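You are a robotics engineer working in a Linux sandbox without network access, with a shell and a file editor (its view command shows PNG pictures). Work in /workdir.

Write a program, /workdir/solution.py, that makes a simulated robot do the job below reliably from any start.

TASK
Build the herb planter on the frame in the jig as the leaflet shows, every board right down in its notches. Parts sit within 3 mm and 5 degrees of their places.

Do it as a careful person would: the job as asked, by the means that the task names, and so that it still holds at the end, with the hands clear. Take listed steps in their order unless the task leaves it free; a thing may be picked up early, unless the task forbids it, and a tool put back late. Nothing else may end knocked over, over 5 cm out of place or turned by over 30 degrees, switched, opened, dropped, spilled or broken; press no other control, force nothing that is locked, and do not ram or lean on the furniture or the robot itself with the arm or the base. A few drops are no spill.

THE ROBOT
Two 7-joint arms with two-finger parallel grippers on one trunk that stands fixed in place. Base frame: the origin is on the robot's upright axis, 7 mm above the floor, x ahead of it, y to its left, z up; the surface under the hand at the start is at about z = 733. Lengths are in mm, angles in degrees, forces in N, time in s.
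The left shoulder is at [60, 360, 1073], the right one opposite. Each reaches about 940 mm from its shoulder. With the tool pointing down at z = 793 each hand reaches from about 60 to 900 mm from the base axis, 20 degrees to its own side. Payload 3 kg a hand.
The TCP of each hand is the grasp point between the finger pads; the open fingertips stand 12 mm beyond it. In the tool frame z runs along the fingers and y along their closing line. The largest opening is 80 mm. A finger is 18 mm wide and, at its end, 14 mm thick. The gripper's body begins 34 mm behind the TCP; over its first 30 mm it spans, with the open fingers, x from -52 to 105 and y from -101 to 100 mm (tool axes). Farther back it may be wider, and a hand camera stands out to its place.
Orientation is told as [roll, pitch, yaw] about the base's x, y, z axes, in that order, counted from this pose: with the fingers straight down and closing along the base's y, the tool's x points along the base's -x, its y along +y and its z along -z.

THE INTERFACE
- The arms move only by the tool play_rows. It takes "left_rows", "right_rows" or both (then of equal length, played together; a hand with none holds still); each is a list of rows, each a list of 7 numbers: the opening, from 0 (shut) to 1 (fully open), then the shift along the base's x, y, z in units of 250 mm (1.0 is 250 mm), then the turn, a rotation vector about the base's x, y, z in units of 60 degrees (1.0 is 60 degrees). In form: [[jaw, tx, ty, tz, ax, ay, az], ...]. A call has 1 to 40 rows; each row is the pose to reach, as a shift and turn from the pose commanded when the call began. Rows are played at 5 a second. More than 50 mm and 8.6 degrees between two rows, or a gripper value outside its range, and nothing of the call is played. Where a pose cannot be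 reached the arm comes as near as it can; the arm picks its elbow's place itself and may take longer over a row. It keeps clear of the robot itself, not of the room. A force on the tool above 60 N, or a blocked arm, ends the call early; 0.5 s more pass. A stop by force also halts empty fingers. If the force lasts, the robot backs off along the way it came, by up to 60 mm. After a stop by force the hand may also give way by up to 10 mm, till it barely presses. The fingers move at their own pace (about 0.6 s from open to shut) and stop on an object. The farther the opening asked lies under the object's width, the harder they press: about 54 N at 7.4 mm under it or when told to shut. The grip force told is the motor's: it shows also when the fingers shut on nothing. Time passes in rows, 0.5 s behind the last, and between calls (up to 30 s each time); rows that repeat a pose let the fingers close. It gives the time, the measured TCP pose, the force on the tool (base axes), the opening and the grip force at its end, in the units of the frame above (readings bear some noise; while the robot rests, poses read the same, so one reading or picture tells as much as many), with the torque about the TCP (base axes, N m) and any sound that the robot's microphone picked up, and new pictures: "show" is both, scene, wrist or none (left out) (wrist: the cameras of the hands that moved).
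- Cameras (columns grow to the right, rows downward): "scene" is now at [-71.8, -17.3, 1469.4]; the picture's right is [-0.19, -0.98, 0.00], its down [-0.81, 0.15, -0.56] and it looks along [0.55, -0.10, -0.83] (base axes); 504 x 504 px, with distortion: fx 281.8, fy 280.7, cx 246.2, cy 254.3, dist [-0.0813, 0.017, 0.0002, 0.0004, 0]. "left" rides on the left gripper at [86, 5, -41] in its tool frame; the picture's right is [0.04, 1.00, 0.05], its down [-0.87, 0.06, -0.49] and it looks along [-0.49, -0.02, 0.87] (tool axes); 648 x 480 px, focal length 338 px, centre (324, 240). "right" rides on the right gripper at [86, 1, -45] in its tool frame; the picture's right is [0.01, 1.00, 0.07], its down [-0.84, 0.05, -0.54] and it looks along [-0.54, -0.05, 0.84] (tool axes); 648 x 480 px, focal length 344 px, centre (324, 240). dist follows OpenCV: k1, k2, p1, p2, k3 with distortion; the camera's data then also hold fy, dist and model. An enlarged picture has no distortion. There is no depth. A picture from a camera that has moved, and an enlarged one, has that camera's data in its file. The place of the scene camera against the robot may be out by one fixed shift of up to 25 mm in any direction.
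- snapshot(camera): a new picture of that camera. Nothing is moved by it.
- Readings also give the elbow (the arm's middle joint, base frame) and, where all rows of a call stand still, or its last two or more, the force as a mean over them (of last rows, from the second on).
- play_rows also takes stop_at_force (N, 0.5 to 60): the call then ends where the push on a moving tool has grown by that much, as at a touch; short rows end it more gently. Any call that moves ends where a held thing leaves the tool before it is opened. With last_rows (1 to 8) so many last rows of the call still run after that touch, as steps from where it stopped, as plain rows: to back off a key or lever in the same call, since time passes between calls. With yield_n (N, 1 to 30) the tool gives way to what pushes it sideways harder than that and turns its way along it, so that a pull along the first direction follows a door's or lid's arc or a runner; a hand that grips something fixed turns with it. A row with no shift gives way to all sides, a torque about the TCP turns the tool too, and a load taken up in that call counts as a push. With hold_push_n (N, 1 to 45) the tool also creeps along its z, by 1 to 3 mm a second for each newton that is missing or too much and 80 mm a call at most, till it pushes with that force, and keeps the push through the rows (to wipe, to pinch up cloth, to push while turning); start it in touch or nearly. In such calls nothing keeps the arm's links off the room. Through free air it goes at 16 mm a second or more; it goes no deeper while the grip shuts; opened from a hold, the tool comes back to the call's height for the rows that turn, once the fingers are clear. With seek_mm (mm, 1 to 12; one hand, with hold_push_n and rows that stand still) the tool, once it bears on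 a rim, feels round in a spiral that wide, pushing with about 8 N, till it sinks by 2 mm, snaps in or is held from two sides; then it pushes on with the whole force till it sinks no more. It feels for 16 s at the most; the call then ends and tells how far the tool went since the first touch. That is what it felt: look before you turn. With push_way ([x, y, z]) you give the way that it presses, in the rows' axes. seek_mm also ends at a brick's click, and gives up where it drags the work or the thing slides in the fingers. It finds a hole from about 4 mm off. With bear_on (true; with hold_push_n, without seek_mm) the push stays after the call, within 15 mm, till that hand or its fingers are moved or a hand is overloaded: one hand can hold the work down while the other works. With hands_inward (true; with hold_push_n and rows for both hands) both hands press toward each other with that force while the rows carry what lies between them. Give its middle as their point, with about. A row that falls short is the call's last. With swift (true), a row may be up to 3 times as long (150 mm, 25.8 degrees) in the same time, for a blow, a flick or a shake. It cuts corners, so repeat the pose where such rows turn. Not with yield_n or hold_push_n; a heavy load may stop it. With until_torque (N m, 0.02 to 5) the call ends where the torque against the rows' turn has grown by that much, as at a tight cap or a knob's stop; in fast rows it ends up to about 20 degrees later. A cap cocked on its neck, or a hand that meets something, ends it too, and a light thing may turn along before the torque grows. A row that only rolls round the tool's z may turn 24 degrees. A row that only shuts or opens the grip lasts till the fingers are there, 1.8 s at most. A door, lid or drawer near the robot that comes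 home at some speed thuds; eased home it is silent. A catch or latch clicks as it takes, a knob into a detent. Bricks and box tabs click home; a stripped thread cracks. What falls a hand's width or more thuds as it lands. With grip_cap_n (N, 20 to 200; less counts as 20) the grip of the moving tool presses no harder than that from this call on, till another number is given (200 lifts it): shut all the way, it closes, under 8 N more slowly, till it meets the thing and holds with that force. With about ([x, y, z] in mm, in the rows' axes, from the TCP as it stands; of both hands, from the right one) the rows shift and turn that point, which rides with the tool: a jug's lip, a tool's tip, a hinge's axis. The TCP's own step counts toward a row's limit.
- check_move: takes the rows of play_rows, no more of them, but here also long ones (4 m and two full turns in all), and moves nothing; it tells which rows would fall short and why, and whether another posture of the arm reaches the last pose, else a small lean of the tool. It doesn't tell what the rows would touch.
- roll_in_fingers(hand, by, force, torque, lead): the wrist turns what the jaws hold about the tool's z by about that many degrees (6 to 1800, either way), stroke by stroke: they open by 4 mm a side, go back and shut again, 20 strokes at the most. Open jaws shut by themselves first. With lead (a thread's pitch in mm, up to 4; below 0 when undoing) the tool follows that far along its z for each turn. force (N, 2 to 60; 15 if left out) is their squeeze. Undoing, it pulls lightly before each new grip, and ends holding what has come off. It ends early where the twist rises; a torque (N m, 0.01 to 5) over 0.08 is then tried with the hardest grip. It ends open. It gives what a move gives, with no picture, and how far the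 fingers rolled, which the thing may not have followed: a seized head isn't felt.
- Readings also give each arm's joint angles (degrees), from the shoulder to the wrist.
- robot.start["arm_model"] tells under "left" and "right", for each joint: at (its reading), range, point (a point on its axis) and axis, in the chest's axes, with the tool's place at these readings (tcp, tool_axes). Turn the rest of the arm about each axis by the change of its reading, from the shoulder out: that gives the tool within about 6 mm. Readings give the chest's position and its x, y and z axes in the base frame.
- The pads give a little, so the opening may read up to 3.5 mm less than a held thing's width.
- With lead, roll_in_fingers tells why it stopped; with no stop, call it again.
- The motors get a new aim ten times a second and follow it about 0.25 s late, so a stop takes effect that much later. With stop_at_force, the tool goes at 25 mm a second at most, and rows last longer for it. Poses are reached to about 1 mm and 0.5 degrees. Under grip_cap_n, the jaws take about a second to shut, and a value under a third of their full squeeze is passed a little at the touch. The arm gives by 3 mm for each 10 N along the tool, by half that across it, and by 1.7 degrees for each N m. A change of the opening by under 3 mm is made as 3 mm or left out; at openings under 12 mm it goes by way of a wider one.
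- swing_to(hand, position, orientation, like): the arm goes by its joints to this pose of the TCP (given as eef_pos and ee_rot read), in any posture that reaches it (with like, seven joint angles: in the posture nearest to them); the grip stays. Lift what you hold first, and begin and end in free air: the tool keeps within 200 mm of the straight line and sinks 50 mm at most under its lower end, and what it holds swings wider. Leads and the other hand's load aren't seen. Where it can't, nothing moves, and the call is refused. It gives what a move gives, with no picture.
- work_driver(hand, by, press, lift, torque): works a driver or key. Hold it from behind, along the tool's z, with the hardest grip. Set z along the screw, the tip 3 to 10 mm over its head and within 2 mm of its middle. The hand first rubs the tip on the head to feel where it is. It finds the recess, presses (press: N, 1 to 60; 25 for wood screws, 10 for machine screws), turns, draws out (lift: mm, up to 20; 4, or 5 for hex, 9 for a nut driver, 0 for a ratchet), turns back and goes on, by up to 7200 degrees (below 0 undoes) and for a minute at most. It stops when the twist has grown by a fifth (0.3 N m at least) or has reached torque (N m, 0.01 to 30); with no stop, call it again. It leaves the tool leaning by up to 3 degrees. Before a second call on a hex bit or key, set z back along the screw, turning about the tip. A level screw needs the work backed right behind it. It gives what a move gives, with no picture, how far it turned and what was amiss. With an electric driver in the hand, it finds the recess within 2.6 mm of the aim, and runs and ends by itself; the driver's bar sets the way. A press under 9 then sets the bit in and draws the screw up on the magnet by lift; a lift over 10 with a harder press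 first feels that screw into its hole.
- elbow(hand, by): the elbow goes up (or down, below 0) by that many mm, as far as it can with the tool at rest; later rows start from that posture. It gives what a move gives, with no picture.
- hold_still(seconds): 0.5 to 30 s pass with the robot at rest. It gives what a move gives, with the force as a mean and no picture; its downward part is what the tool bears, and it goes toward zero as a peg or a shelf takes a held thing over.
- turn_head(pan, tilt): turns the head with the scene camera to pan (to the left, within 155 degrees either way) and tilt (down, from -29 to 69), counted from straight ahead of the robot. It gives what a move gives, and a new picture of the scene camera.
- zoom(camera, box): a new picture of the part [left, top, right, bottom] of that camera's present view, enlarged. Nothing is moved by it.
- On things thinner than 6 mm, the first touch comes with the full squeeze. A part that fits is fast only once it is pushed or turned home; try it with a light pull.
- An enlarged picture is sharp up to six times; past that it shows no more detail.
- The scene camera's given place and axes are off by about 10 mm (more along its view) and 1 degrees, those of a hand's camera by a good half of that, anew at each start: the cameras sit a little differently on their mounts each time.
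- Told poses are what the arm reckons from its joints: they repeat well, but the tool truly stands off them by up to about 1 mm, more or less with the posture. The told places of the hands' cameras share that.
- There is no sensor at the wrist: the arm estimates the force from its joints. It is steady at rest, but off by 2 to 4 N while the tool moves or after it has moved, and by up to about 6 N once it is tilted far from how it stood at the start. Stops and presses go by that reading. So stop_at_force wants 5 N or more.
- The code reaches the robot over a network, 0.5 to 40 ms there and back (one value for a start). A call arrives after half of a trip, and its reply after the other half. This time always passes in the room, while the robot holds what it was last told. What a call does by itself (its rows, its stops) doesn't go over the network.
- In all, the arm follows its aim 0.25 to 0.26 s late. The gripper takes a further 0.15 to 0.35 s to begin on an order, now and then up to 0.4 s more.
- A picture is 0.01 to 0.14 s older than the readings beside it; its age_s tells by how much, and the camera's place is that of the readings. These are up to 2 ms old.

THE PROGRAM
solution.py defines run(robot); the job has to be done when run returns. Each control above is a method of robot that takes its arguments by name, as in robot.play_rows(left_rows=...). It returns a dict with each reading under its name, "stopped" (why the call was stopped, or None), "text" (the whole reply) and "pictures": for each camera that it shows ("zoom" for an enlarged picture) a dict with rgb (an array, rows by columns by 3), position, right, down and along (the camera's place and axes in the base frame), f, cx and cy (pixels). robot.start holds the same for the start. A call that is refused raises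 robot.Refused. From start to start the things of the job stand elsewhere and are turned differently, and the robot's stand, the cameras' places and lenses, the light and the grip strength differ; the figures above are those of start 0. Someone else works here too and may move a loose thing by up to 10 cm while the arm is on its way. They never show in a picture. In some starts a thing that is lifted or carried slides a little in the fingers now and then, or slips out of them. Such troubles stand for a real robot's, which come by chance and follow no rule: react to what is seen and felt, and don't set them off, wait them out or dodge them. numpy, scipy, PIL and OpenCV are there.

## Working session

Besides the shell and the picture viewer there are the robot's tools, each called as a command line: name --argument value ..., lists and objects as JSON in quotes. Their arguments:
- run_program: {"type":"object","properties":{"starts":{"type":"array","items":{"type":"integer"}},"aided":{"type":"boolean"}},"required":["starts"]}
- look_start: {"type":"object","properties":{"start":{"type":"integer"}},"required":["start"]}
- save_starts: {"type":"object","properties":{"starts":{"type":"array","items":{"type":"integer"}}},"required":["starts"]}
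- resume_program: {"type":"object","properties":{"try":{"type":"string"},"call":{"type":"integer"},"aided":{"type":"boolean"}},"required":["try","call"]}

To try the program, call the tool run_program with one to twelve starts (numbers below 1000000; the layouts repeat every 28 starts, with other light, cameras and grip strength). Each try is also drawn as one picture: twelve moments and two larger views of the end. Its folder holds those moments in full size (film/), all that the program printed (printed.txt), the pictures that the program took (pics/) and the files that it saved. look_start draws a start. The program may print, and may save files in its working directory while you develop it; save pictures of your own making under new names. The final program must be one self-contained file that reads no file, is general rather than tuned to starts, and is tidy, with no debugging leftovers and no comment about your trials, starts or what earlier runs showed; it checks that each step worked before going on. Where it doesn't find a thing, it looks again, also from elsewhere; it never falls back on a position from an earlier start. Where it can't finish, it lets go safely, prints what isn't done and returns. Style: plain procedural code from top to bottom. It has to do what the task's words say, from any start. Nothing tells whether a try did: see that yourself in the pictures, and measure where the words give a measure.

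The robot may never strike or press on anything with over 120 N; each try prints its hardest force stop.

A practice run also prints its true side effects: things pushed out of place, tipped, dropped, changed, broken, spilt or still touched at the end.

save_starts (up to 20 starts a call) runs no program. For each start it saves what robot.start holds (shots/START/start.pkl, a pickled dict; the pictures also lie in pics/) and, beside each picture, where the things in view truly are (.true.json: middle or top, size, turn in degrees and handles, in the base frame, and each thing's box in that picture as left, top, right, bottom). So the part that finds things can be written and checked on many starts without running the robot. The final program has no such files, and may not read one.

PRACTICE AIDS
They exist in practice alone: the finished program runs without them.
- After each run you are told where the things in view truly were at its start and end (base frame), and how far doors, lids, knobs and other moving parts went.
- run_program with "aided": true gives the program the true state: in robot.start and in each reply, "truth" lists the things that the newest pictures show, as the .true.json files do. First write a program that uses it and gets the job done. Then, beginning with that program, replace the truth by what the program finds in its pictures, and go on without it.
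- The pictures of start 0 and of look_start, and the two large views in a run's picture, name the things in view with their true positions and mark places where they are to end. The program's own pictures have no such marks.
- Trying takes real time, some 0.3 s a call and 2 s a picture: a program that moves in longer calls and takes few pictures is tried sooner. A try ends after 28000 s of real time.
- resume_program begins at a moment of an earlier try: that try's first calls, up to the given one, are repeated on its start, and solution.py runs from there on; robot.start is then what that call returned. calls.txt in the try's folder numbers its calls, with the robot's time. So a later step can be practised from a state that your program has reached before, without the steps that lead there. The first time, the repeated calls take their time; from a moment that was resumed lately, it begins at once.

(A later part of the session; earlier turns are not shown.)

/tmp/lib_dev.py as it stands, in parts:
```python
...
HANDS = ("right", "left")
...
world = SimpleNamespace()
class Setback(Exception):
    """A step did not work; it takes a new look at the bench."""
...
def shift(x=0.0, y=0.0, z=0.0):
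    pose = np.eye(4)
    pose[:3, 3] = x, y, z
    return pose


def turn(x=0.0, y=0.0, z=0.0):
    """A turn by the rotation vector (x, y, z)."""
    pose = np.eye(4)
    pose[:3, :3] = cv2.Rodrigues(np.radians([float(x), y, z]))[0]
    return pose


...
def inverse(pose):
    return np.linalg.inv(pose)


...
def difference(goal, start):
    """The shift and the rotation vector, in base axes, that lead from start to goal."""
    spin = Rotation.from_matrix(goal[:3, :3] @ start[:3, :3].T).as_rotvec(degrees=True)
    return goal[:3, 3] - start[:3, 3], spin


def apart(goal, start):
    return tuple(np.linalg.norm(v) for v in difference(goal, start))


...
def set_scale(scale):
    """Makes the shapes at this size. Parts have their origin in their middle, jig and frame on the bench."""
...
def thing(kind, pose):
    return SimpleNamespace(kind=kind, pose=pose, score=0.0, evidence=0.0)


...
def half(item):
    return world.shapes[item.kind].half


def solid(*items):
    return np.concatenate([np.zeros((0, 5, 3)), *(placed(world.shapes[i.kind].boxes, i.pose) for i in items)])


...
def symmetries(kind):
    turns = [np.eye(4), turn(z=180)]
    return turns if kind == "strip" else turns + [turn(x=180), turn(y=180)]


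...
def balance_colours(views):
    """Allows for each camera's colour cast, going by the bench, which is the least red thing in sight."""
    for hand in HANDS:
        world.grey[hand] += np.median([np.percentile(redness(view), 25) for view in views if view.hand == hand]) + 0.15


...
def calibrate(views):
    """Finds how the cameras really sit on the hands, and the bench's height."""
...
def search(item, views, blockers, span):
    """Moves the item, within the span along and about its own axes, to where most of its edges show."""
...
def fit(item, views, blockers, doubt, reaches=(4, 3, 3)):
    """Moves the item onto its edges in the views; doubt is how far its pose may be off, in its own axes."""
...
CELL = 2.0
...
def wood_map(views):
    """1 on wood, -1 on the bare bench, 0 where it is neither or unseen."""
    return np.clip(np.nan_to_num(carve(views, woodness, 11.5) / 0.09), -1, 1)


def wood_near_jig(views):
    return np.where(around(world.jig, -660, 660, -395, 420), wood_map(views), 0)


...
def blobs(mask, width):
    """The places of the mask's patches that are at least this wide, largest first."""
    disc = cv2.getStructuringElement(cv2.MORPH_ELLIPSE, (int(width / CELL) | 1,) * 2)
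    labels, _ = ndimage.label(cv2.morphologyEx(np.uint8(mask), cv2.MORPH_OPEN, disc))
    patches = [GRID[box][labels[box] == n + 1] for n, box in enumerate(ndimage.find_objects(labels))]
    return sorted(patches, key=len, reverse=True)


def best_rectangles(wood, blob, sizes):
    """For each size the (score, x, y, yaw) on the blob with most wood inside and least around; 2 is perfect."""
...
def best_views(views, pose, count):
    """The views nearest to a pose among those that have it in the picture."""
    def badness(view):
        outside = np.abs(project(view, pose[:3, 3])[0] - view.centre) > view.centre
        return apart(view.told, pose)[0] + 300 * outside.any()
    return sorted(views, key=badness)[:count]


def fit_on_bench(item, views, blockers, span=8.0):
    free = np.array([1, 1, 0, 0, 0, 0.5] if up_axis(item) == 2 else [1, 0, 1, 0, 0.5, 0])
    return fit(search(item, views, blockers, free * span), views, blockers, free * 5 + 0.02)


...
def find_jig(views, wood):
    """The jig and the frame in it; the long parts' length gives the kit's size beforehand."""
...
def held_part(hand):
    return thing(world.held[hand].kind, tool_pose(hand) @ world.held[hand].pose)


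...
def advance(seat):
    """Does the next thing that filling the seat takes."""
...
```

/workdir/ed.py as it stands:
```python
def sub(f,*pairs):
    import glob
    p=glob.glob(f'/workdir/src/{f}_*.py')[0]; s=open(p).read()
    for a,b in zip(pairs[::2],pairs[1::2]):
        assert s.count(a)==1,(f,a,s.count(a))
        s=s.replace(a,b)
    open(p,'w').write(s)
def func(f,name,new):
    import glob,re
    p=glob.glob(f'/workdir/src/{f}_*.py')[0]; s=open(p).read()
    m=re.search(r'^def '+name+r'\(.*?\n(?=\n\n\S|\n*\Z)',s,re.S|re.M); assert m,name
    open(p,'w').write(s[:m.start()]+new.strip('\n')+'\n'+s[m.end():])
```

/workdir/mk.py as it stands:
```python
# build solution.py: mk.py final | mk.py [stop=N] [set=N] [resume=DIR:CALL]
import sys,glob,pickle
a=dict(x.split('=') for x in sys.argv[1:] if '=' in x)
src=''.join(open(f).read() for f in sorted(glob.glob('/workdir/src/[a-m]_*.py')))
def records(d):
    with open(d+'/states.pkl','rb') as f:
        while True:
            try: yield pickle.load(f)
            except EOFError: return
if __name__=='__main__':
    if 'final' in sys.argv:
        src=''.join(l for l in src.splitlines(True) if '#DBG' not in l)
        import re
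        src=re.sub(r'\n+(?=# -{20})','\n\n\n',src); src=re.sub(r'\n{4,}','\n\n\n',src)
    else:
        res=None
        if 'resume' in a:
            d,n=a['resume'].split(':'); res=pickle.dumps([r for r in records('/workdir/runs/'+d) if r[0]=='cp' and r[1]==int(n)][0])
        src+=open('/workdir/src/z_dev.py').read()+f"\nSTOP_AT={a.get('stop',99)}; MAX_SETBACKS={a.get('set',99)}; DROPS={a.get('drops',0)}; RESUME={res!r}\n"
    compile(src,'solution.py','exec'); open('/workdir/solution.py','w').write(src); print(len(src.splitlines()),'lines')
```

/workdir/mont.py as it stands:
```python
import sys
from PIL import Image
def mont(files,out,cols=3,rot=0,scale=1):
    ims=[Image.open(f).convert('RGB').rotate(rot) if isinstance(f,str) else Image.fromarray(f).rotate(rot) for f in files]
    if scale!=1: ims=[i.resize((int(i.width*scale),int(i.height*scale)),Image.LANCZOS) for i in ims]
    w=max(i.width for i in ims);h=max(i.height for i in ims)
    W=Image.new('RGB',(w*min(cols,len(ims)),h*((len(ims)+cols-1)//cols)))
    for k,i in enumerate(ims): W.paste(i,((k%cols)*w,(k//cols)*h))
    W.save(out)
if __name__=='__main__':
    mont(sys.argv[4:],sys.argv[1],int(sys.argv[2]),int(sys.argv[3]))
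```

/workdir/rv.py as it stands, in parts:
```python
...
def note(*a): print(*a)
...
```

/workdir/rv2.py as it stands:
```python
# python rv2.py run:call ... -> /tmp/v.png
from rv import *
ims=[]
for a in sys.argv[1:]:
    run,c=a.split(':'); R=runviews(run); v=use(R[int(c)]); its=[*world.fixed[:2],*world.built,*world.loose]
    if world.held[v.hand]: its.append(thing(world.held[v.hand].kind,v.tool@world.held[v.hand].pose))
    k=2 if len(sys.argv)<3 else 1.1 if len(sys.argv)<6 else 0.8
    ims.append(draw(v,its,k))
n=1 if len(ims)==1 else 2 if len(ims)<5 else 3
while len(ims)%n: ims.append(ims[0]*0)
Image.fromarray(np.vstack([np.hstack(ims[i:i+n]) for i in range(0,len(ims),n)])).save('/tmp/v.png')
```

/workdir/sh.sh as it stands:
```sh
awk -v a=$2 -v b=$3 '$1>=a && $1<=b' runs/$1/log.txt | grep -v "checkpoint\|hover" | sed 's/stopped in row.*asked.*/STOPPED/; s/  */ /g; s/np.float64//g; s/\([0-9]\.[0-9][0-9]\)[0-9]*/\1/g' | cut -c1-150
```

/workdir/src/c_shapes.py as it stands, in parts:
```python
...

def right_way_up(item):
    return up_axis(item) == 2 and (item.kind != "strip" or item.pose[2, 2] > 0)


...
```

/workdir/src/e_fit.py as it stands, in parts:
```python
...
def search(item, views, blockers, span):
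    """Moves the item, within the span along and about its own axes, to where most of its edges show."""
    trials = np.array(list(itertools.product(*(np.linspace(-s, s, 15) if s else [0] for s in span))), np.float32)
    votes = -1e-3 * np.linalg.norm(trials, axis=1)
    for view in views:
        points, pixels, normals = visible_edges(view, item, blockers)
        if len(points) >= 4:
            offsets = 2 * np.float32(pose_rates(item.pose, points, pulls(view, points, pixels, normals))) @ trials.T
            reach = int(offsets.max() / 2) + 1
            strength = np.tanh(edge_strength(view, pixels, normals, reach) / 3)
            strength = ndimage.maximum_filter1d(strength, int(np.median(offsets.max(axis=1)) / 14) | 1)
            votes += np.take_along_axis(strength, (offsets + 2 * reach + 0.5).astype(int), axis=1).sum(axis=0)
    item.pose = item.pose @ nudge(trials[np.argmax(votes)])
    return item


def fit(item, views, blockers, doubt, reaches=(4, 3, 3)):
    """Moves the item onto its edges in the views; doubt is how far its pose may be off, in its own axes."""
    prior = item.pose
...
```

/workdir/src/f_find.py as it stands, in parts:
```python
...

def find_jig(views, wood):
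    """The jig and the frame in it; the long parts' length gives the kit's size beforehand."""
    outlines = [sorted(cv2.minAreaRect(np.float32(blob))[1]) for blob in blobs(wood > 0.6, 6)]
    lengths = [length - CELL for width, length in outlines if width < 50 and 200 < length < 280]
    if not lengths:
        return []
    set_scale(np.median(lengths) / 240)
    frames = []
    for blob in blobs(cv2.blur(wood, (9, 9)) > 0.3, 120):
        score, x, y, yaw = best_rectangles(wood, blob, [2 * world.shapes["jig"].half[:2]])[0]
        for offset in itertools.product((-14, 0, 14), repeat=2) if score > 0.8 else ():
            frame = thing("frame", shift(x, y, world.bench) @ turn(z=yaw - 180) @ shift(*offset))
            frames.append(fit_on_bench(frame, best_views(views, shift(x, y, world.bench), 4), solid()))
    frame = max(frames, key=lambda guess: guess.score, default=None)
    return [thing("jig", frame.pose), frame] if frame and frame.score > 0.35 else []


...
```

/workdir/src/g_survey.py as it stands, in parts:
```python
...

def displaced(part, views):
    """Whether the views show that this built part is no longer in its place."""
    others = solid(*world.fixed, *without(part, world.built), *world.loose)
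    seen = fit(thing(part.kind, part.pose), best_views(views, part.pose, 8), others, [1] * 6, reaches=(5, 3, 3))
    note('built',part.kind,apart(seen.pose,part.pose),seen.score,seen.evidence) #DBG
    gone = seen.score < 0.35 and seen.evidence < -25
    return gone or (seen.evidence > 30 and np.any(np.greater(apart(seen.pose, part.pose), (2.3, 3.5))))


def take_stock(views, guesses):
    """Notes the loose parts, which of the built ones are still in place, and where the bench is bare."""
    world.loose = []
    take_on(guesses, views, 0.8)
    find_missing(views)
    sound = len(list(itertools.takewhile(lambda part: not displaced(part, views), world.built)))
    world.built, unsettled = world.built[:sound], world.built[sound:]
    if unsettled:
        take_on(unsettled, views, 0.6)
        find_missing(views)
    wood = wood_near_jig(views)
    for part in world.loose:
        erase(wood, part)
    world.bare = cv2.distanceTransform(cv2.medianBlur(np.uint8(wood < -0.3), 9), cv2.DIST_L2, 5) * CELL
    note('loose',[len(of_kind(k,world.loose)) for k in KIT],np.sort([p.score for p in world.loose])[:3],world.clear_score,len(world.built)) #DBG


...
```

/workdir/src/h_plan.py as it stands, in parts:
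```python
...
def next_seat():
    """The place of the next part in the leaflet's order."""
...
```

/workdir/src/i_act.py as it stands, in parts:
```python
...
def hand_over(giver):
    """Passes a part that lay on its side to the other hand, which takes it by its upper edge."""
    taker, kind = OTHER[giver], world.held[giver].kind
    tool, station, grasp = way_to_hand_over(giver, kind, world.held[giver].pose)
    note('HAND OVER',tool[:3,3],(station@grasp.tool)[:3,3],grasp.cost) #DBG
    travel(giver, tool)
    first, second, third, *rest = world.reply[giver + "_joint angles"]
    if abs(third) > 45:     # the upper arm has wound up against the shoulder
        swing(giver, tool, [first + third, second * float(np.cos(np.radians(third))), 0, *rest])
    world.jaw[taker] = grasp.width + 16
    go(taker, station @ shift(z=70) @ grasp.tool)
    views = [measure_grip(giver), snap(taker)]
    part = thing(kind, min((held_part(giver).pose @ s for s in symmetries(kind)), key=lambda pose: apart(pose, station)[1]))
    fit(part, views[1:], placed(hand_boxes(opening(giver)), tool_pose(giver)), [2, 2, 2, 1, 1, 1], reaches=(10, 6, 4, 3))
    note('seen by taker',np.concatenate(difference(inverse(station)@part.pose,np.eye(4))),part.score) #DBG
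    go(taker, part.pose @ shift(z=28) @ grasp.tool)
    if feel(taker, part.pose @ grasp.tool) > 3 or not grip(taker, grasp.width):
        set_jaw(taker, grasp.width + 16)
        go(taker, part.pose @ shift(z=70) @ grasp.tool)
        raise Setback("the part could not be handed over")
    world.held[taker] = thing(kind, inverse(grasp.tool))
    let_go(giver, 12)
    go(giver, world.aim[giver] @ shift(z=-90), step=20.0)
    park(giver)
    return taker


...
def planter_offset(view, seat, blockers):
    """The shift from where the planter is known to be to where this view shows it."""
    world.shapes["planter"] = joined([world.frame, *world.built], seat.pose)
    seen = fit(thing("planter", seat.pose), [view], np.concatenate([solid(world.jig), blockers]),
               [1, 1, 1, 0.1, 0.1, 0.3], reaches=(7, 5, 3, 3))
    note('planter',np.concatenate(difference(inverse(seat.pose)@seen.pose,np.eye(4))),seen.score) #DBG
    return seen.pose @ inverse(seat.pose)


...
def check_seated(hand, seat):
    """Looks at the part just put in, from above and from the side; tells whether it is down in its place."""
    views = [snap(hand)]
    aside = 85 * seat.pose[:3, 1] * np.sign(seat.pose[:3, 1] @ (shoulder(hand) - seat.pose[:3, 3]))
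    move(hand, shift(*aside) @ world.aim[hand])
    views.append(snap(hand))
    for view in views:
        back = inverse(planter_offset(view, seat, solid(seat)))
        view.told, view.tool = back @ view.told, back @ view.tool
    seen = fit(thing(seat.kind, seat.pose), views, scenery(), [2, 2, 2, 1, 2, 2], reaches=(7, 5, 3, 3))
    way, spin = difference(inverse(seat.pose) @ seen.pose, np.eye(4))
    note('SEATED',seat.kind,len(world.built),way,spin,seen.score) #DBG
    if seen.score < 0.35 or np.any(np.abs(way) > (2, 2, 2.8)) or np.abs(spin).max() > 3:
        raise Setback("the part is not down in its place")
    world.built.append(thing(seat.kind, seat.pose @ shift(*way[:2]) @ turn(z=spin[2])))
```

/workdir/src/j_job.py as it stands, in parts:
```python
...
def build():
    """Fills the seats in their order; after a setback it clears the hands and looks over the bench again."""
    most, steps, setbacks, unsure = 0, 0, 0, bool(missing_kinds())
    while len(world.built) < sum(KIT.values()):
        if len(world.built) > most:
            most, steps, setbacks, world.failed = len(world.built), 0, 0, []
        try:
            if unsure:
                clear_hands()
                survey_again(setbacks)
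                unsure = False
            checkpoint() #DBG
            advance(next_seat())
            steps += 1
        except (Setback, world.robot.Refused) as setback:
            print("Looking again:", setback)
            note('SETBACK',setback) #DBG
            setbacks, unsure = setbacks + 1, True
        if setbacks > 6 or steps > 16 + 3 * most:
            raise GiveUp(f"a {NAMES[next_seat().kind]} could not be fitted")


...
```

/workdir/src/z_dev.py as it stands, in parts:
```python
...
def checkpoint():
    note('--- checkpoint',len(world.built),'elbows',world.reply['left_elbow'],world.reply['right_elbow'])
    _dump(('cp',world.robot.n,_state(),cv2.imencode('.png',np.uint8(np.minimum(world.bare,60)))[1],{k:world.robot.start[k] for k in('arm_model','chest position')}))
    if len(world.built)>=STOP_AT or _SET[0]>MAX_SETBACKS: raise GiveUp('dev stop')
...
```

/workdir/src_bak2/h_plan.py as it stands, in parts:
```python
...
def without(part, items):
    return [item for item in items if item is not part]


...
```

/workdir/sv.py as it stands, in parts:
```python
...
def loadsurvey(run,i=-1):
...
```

View /tmp/m.png

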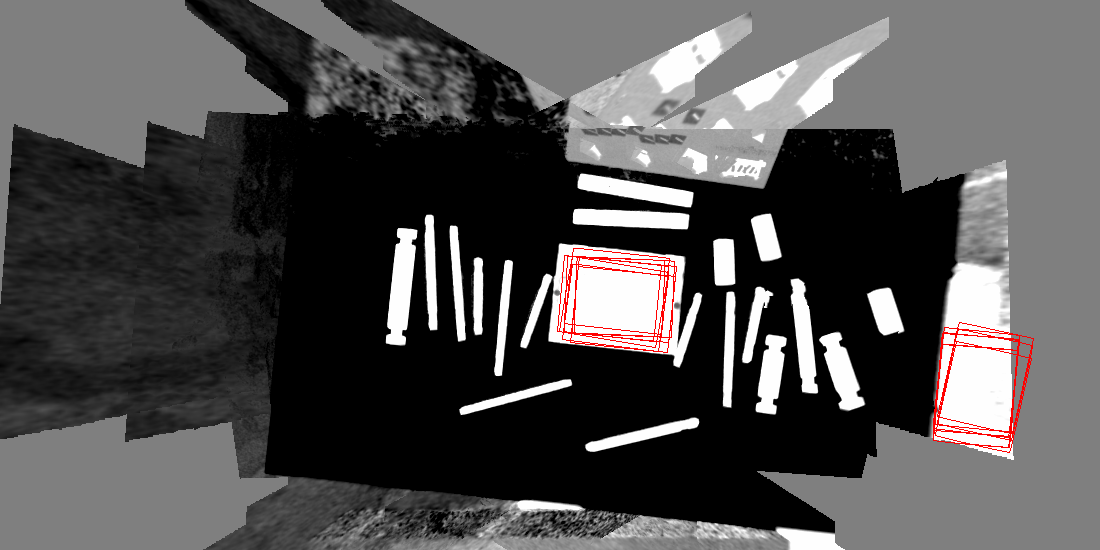

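```bash
cd /workdir && cat > t36.py <<'EOF'
from sv import *
import dev
dev.note=lambda *a:None
for d in sys.argv[1:]:
    try: V=loadsurvey(d[5:],0)[:16]
    except Exception as e: print(d,'skip',repr(e)); continue
    true=world.jig.pose[:2,3].copy(); s0=world.scale; b0=world.bench; fs=fit(thing('frame',world.frame.pose),best_views(V,world.frame.pose,4),solid(),[.1]*6).score
    world.mount, world.mount_doubt = {hand: np.eye(4) for hand in HANDS}, 9.0
    world.grey={h:0. for h in HANDS}; balance_colours(V); calibrate(V)
    wood=wood_map(V); r=find_jig(V,wood); out=[]
    for blob in blobs(cv2.blur(wood, (9, 9)) > 0.3, 120):
        score, x, y, yaw = best_rectangles(wood, blob, [2 * world.shapes["jig"].half[:2]])[0]
        out.append(('*' if np.linalg.norm(true-(x,y))<30 else '')+'%.2f(%.0f,%.0f,%.0f)'%(score,x,y,yaw))
    print(d[5:],'scale %.3f %.3f bench %.1f'%(s0,world.scale-s0,world.bench-b0),'frame %.2f %.0f final %.2f'%(r[1].score,r[1].evidence,fs) if r else None,*out,flush=True)
EOF
(python t36.py runs/024_* > /tmp/a.txt 2>&1 &  python t36.py runs/023_* runs/022_* > /tmp/b.txt 2>&1; wait); cat /tmp/a.txt /tmp/b.txt
```

```text
024_start114 scale 0.964 -0.001 bench -0.8 frame 0.57 152 final 0.81 *1.89(691,-221,88) 0.55(157,-557,86)
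024_start115 scale 0.963 -0.003 bench 0.9 frame 0.67 199 final 0.75 *1.90(678,-111,90) 0.66(1123,-391,122)
024_start116 scale 0.964 -0.006 bench 0.2 frame 0.68 245 final 0.81 0.72(1068,-231,80) 0.71(551,-912,168) 0.67(209,-53,82) *1.87(715,-185,80) 0.68(753,-958,172)
024_start117 scale 0.986 -0.007 bench 0.9 frame 0.66 202 final 0.73 *1.90(674,-102,84)
024_start118 scale 1.009 -0.013 bench -0.5 frame 0.51 77 final 0.72 *1.86(642,-106,86)
024_start119 scale 1.012 0.002 bench 0.3 frame 0.81 403 final 0.83 0.51(1013,-523,84) *1.61(673,-325,76)
024_start120 scale 0.963 -0.012 bench -0.7 frame 0.49 3 final 0.40 *0.82(471,-864,172) 1.74(650,-135,84)
024_start121 scale 0.974 -0.003 bench 0.8 frame 0.76 304 final 0.78 *1.86(659,-194,92) 0.60(1065,-297,6) 0.59(1086,11,50) 0.62(160,-534,90) 0.67(464,-931,170) 0.39(150,-24,78)
024_start122 scale 0.976 -0.003 bench 0.4 frame 0.70 229 final 0.73 0.82(489,-729,4) *1.88(669,52,96) 0.60(1146,287,78) 0.55(227,-504,90)
024_start123 scale 0.955 -0.002 bench -0.3 frame 0.64 216 final 0.71 0.64(217,20,76) *1.91(698,-221,76) 0.79(999,-469,76) 0.57(988,-281,168) 0.17(203,350,100)
024_start124 scale 0.958 -0.002 bench 0.5 frame 0.70 264 final 0.77 *1.87(673,-94,82)
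024_start125 scale 0.924 -0.007 bench 0.5 frame 0.64 220 final 0.78 0.81(679,-815,174) *1.88(658,-72,88) 0.49(1147,304,78)
023_start30 scale 0.965 0.000 bench -0.4 frame 0.65 235 final 0.69 *1.88(692,-224,88) 0.54(174,-494,98)
023_start31 scale 0.962 -0.005 bench -0.2 frame 0.63 203 final 0.78 *1.88(677,-112,90) 0.49(196,-491,114)
023_start32 scale 0.966 -0.004 bench 0.1 frame 0.68 284 final 0.80 0.85(1059,-225,74) 0.70(214,-51,80) *1.86(717,-185,80) 0.79(427,-878,168)
023_start34 scale 1.010 -0.009 bench 0.0 frame 0.60 191 final 0.75 *1.85(642,-109,86)
023_start35 scale 1.012 -0.000 bench 1.2 frame 0.80 359 final 0.81 *1.64(674,-324,76) 0.77(1017,-523,80) 0.60(202,-41,76) 0.17(204,330,110)
023_start36 scale 0.962 -0.006 bench 0.5 frame 0.63 179 final 0.72 0.63(983,-351,82) *1.83(651,-135,84) 0.77(463,-863,172)
023_start40 scale 0.957 -0.009 bench 0.1 frame 0.54 107 final 0.56 *1.78(674,-93,82)
023_start56 scale 1.055 -0.004 bench 0.5 frame 0.74 342 final 0.81 *1.42(647,-184,84)
023_start65 scale 0.973 -0.002 bench 0.5 frame 0.67 276 final 0.69 *1.85(659,-194,92)
023_start68 scale 0.958 -0.004 bench -0.2 frame 0.61 170 final 0.67 0.71(580,-831,172) *1.87(672,-93,82) 0.61(1011,-312,86)
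023_start73 scale 0.938 0.000 bench 0.6 frame 0.72 251 final 0.75 *1.47(684,-145,86) 0.58(1194,86,46) 0.50(150,-604,74)
023_start95 scale 0.954 -0.004 bench 0.7 frame 0.72 272 final 0.73 0.69(1061,-223,76) *1.87(695,-222,76)
022_start38 scale 0.976 0.004 bench 0.3 frame 0.72 263 final 0.74 0.74(1056,1,92) 0.78(783,-710,6) *1.87(668,48,96) 0.49(155,71,84) 0.71(193,-460,94) 0.55(179,-259,96)
022_start40 scale 0.957 -0.008 bench -0.3 frame 0.54 105 final 0.53 *1.74(673,-92,82) 0.50(175,73,82)
022_start42 scale 0.963 -0.003 bench 0.8 frame 0.80 442 final 0.79 0.83(1042,-202,92) *1.89(657,-224,90) 0.55(149,-227,90) 0.55(188,-488,108)
022_start44 scale 1.001 -0.010 bench 0.4 frame 0.60 193 final 0.78 *1.88(632,-186,88)
022_start45 scale 0.937 -0.003 bench 0.2 frame 0.71 248 final 0.72 0.60(1010,-341,78) *1.53(683,-145,86) 0.46(193,-550,110)
022_start47 scale 0.965 -0.005 bench 1.0 frame 0.60 171 final 0.59 0.72(542,-843,170) 0.64(1045,-190,84) *1.61(694,-115,82) 0.63(184,-4,84) 0.43(150,-375,96)
022_start57 scale 1.074 -0.002 bench 0.2 frame 0.66 251 final 0.75 0.62(1038,-310,90) *1.90(663,-194,90) 0.53(150,-525,98) 0.46(151,-131,70)
022_start61 scale 0.987 -0.004 bench 0.8 frame 0.70 283 final 0.69 *1.89(674,-104,84) 0.70(1175,136,36)
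022_start67 scale 0.955 -0.004 bench 0.2 frame 0.60 160 final 0.73 0.83(411,-915,166) *1.84(696,-223,76)
022_start71 scale 1.076 -0.003 bench 0.5 frame 0.68 252 final 0.67 0.78(1103,-267,2) *1.83(691,-125,88) 0.43(157,-538,94)
022_start74 scale 0.942 -0.009 bench -0.4 frame 0.54 95 final 0.73 0.73(603,-849,2) *1.84(667,-92,94) 0.51(1158,191,58)
022_start97 scale 0.924 -0.013 bench -0.5 frame 0.50 52 final 0.57 0.78(500,-815,174) 0.49(149,12,88) 0.51(1167,-325,146) *1.76(655,-73,88) 0.50(154,-504,102)
```

```bash
cd /workdir && bash sh.sh 024_start122 430 530 | cut -c1-170; cat runs/02[234]_*/log.txt | grep ' planter ' | awk '{print $NF}' | sort -n | head -20 | tr '\n' ' '
```

```text
 430 647.2 feel [ 1.02 -0.28 4.08 0.14 -0.26 -0.01] [-1.7, 1.9, 9.1] None
 435 651.6 planter [-0.37 -0.32 0.39 0.05 -0.18 -0.02] 0.74
 435 651.6 planter [-0.28 -0.28 0.19 0.08 -0.15 -0.1 ] 0.74
 435 651.6 SEATED short 14 [ 0.54 -0.25 0.02] [-0.5 0.11 0.02] 0.77
 435 651.6 PICK right strip 2 [ 667.35 -185.95 741.83] grip [-22.2 0. 2.6] jaw 29.67 cost 3.45 True
 439 659.3 confirm strip [ 0.33 -0.52 0. -0. 0. -0.07] 0.78 False
 441 663.0 feel [-0.11 0.16 -0.15 -0.01 0.1 0.03] [-0.3, 0.6, 0.5] None
 442 664.3 grip 13.0 13.67 60.0 [-0.3, 0.4, 0.3]
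 446 670.0 in hand [-0.02 -0.03 1.23 0.01 -0.8 0.05] 0.56 0.56
 448 671.2 in hand [-0. -0. 0.35 0. -0.1 0.01] 0.6 0.6
 448 671.2 planter [ 0.88 0.07 0.7 0.09 0.09 -0.21] 0.66
 449 672.4 above [ 0.06 -0.15 0.14 -0.23 0.17 0.04]
 450 675.1 feel [0.96 0.75 3.82 0.58 0.15 0.16] [-2.4, 0.4, 5.8] None
 455 679.7 planter [ 0.92 0.93 0.77 -0.08 0.09 -0.27] 0.65
 455 679.7 planter [ 0.95 0.41 0.57 0. 0.11 -0.14] 0.65
 455 679.7 SEATED strip 15 [2.72 0.02 0.78] [-1.62 0.11 0.17] 0.81
 455 679.7 SETBACK the part is not down in its place
 506 739.1 FALLEN strip [722.91 55.52 868.03] [ 0. -0. 1.] 0.79 160.76
 506 739.1 built slat ((0.62), (1.08)) 0.8 46.66
 506 739.1 built slat ((0.20), (0.74)) 0.77 55.27
 506 739.1 built slat ((0.08), (0.65)) 0.82 56.27
 506 739.1 built long ((1.92), (1.03)) 0.6 45.08
 506 739.1 built long ((0.55), (0.43)) 0.75 81.5
 506 739.1 built short ((0.48), (1.19)) 0.58 53.29
 506 739.1 built short ((0.91), (0.73)) 0.61 63.79
 506 739.1 built long ((0.58), (1.32)) 0.57 52.38
 506 739.1 built long ((0.94), (1.84)) 0.64 62.16
 506 739.1 built short ((0.62), (0.82)) 0.62 77.65
 506 739.1 built short ((0.76), (0.39)) 0.65 76.4
 506 739.1 built long ((0.46), (0.29)) 0.66 84.7
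 506 739.1 built long ((0.23), (0.61)) 0.75 173.43
 506 739.1 built short ((0.81), (0.56)) 0.71 219.78
 506 739.1 built short ((0.19), (0.31)) 0.73 169.62
 506 739.1 loose [0, 0, 0, 2, 2] [0.79 0.84 0.86] 0.84 15
 506 739.1 PICK left strip 2 [722.91 55.52 868.03] grip [-21.7 0. -0.04] jaw 29.67 cost 2.31 False
 508 755.0 confirm strip [ 0.14 -0.03 0. -0. 0. 0.03] 0.67 False
 510 758.7 feel [ 0.25 0. 0.08 0.1 -0.16 -0.09] [-0.9, 0.0, 1.3] None
 511 760.0 grip 13.0 13.67 60.0 [-0.7, 0.0, 1.1]
 513 761.3 in hand [-0.52 -0.08 1.29 -0. 0.27 -0.13] 0.64 0.64
 513 761.3 SET DOWN [407.21 397.6 748.09]
 516 770.4 feel [ 0.69 0. 3.31 0.04 -0.05 -0.23] [-1.7, 0.2, 1.1] STOPPED
 518 773.0 PICK right strip 2 [ 621.4 -343.21 741.83] grip [-21.7 -0. -0.04] jaw 29.67 cost 3.45 True
 523 782.0 confirm strip [-0.19 -0.46 0. -0. 0. -0. ] 0.73 False
 525 785.7 feel [ 0.36 -0.3 -0.32 0.01 -0.1 -0.02] [0.3, -0.1, 0.1] None
 526 787.2 grip 13.0 13.67 60.6 [0.3, 0.0, 2.1]
 530 793.8 in hand [-0.01 0.08 1.24 -0.01 -0.09 0.3 ] 0.59 0.56
0.04 0.05 0.1 0.36 0.39 0.43 0.46 0.47 0.48 0.48 0.49 0.5 0.5 0.5 0.5 0.51 0.51 0.51 0.51 0.52 
```

```bash
cd /workdir && python - <<'EOF'
import glob,re,numpy as np
np.set_printoptions(precision=2,suppress=True,linewidth=200)
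D={}
for f in glob.glob('runs/02[1234]_*/log.txt'):
    for l in open(f):
        if 'SEATED' in l:
            k=l.split()[3]; v=[float(x) for x in re.sub(r'[\[\]]',' ',l.split(k)[1]).split()]
            if v[-1]>0.3: D.setdefault(k,[]).append(v[1:])
            if max(np.abs(v[1:4]))>1.6: print(f,l.strip())
for k,v in D.items():
    v=np.array(v); print(k,len(v),'sd',v.std(0),'max',np.abs(v).max(0),'minscore',v[:,-1].min())
EOF
python rv2.py 024_start122:453 024_start122:455; grep -n "^ *45[0-9]" runs/024_start122/calls.txt | cut -c1-80
```

```text
runs/021_start43/log.txt 468  678.5 SEATED cap 18 [-0.88  0.06  1.69] [ 0.22  0.31 -0.16] 0.68
runs/024_start120/log.txt 127  179.8 SEATED slat 0 [-0.68  1.71 -0.13] [ 0.62  2.53 -2.02] 0.18
runs/023_start40/log.txt 811 1252.1 SEATED cap 18 [-1.41  0.12  1.94] [ 0.4   0.44 -0.25] 0.71
runs/023_start56/log.txt 584  904.1 SEATED strip 15 [-0.63 -0.38  1.95] [-0.89 -0.26  0.42] 0.71
runs/024_start122/log.txt 455  679.7 SEATED strip 15 [2.72 0.02 0.78] [-1.62  0.11  0.17] 0.81
runs/021_start39/log.txt 531  756.3 SEATED strip 15 [-0.26  0.51 -1.75] [0.13 0.26 0.08] 0.72
runs/023_start34/log.txt 603  930.1 SEATED strip 16 [ 0.01  0.68 -1.63] [ 0.8  -0.21 -0.01] 0.7
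slat 129 sd [0.38 0.41 0.13 0.23 0.24 0.19 0.03] max [1.23 0.99 0.51 1.36 1.99 0.55 0.87] minscore 0.58
long 247 sd [0.41 0.31 0.37 0.5  0.18 0.16 0.06] max [1.14 1.23 1.3  1.45 0.54 0.49 0.86] minscore 0.56
short 246 sd [0.36 0.36 0.27 0.52 0.18 0.19 0.04] max [1.27 1.18 0.93 1.75 0.78 0.63 0.83] minscore 0.53
strip 83 sd [0.49 0.34 0.53 0.67 0.17 0.17 0.04] max [2.72 0.92 1.95 1.62 0.66 0.46 0.85] minscore 0.67
cap 82 sd [0.35 0.35 0.54 0.27 0.2  0.2  0.04] max [1.41 1.25 1.94 0.96 0.61 0.51 0.81] minscore 0.56
450:450 675.1 s play_rows
451:451 676.0 s play_rows
452:452 677.7 s play_rows
453:453 677.7 s snapshot
454:454 679.7 s play_rows
455:455 679.7 s snapshot
456:456 683.5 s play_rows
457:457 686.8 s play_rows
458:458 687.6 s elbow
459:459 687.6 s snapshot
```

View /tmp/v.png

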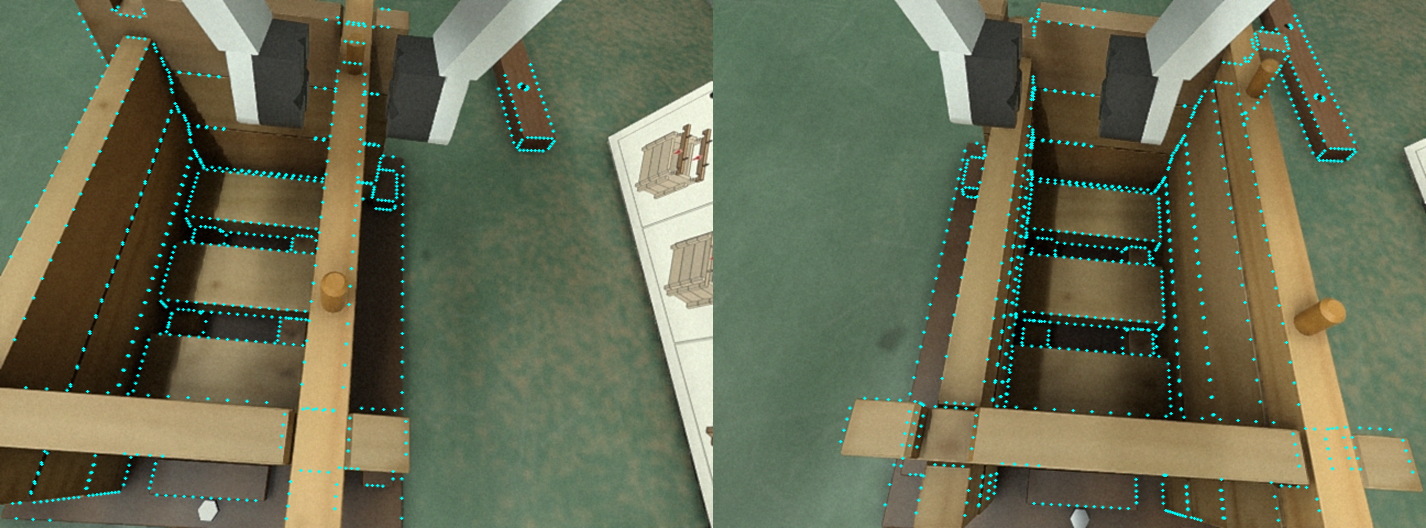

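```bash
cd /workdir && cp -r src src_bak4 && cat > e49.py <<'EOF'
from ed import *
func('f','find_jig','''
def find_jig(views, wood):
    """The jig, told by its outline on the bench, and the frame in it; the long parts' length gives the kit's size."""
    outlines = [sorted(cv2.minAreaRect(np.float32(blob))[1]) for blob in blobs(wood > 0.6, 6)]
    lengths = [length - CELL for width, length in outlines if width < 50 and 200 < length < 280]
    if not lengths or not (patches := blobs(cv2.blur(wood, (9, 9)) > 0.3, 120)):
        return []
    set_scale(np.median(lengths) / 240)
    score, x, y, yaw = max(best_rectangles(wood, blob, [2 * world.shapes["jig"].half[:2]])[0] for blob in patches)
    place = shift(x, y, world.bench) @ turn(z=yaw - 180)
    frames = [fit_on_bench(thing("frame", place @ shift(*offset)), best_views(views, place, 4), solid())
              for offset in itertools.product((-14, 0, 14), repeat=2)]
    frame = max(frames, key=lambda guess: guess.score)
    return [thing("jig", frame.pose), frame] if score > 1.05 and frame.score > 0.33 else []
''')
s=open('src/h_plan.py').read()
import re
m=re.search(r'^def next_seat\(.*?\n(?=\n\n\S)',s,re.S|re.M)
ns=m.group(0)
open('src/h_plan.py','w').write(s.replace(ns+'\n\n',''))
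sub('g','def displaced(',ns+'''

def count_as_built(part):
    """Notes the part as built if it is seen down in the next seat; tells whether it is."""
    seat = next_seat()
    way, spin = difference(inverse(seat.pose) @ turned_like(part, seat.pose), np.eye(4))
    if part.kind != seat.kind or part.score < 0.35 or np.any(np.abs(way) > (2, 2, 2.8)) or np.abs(spin).max() > 3:
        return False
    world.built.append(thing(seat.kind, seat.pose @ shift(*way[:2]) @ turn(z=spin[2])))
    world.loose = without(part, world.loose)
    return True


def displaced(''',
'''    wood = wood_near_jig(views)
    for part in world.loose:
''','''    for part in sorted(world.loose, key=lambda part: part.pose[2, 3]):
        count_as_built(part)
    wood = wood_near_jig(views)
    for part in world.loose:
''')
sub('c','def right_way_up(','''def turned_like(part, pose):
    """Of the poses in which the part looks the same, the one that is turned most like the given pose."""
    return min((part.pose @ turned for turned in symmetries(part.kind)), key=lambda same: apart(same, pose)[1])


def right_way_up(''',
'''    return item



def laid''','''    return item


def laid''')
sub('i','''    part = thing(kind, min((held_part(giver).pose @ s for s in symmetries(kind)), key=lambda pose: apart(pose, station)[1]))
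''','''    part = thing(kind, turned_like(held_part(giver), station))
''',
'''    way, spin = difference(inverse(seat.pose) @ seen.pose, np.eye(4))
    note('SEATED',seat.kind,len(world.built),way,spin,seen.score) #DBG
    if seen.score < 0.35 or np.any(np.abs(way) > (2, 2, 2.8)) or np.abs(spin).max() > 3:
        raise Setback("the part is not down in its place")
    world.built.append(thing(seat.kind, seat.pose @ shift(*way[:2]) @ turn(z=spin[2])))
''','''    note('SEATED',seat.kind,len(world.built),*difference(inverse(seat.pose) @ seen.pose, np.eye(4)),seen.score) #DBG
    if not count_as_built(seen):
        raise Setback("the part is not down in its place")
''',
'"""Looks at the part just put in, from above and from the side; tells whether it is down in its place."""',
'"""Makes sure, from above and from the side, that the part just put in is down in its place."""',
'''    return seen.pose @ inverse(seat.pose)
''','''    if seen.score < 0.2:
        raise Setback("the planter is not seen in its place")
    return seen.pose @ inverse(seat.pose)
''')
EOF
python e49.py && python mk.py && sed -i 's/^    true=world.jig/    true=world.jig/' t36.py && python t36.py runs/024_start120 runs/022_start97 runs/023_start56
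```

```text
1746 lines
024_start120 scale 0.963 -0.012 bench -0.7 frame 0.46 6 final 0.40 *0.82(471,-864,172) 1.74(650,-135,84)
022_start97 scale 0.924 -0.013 bench -0.5 frame 0.50 52 final 0.57 0.78(500,-815,174) 0.49(149,12,88) 0.51(1167,-325,146) *1.76(655,-73,88) 0.50(154,-504,102)
023_start56 scale 1.055 -0.004 bench 0.5 frame 0.74 342 final 0.81 *1.42(647,-184,84)
```

```bash
cd /workdir && cat > e50.py <<'EOF'
from ed import *
sub('j','''                unsure = False
            checkpoint() #DBG
            advance(next_seat())
            steps += 1
''','''                unsure = False
            else:
                checkpoint() #DBG
                advance(next_seat())
                steps += 1
''')
EOF
python e50.py && python mk.py; du -sh runs; df -h /workdir | tail -1
```

```text
1747 lines
5.8G	runs
/dev/vda        252G  7.6G   74G  10% /
```

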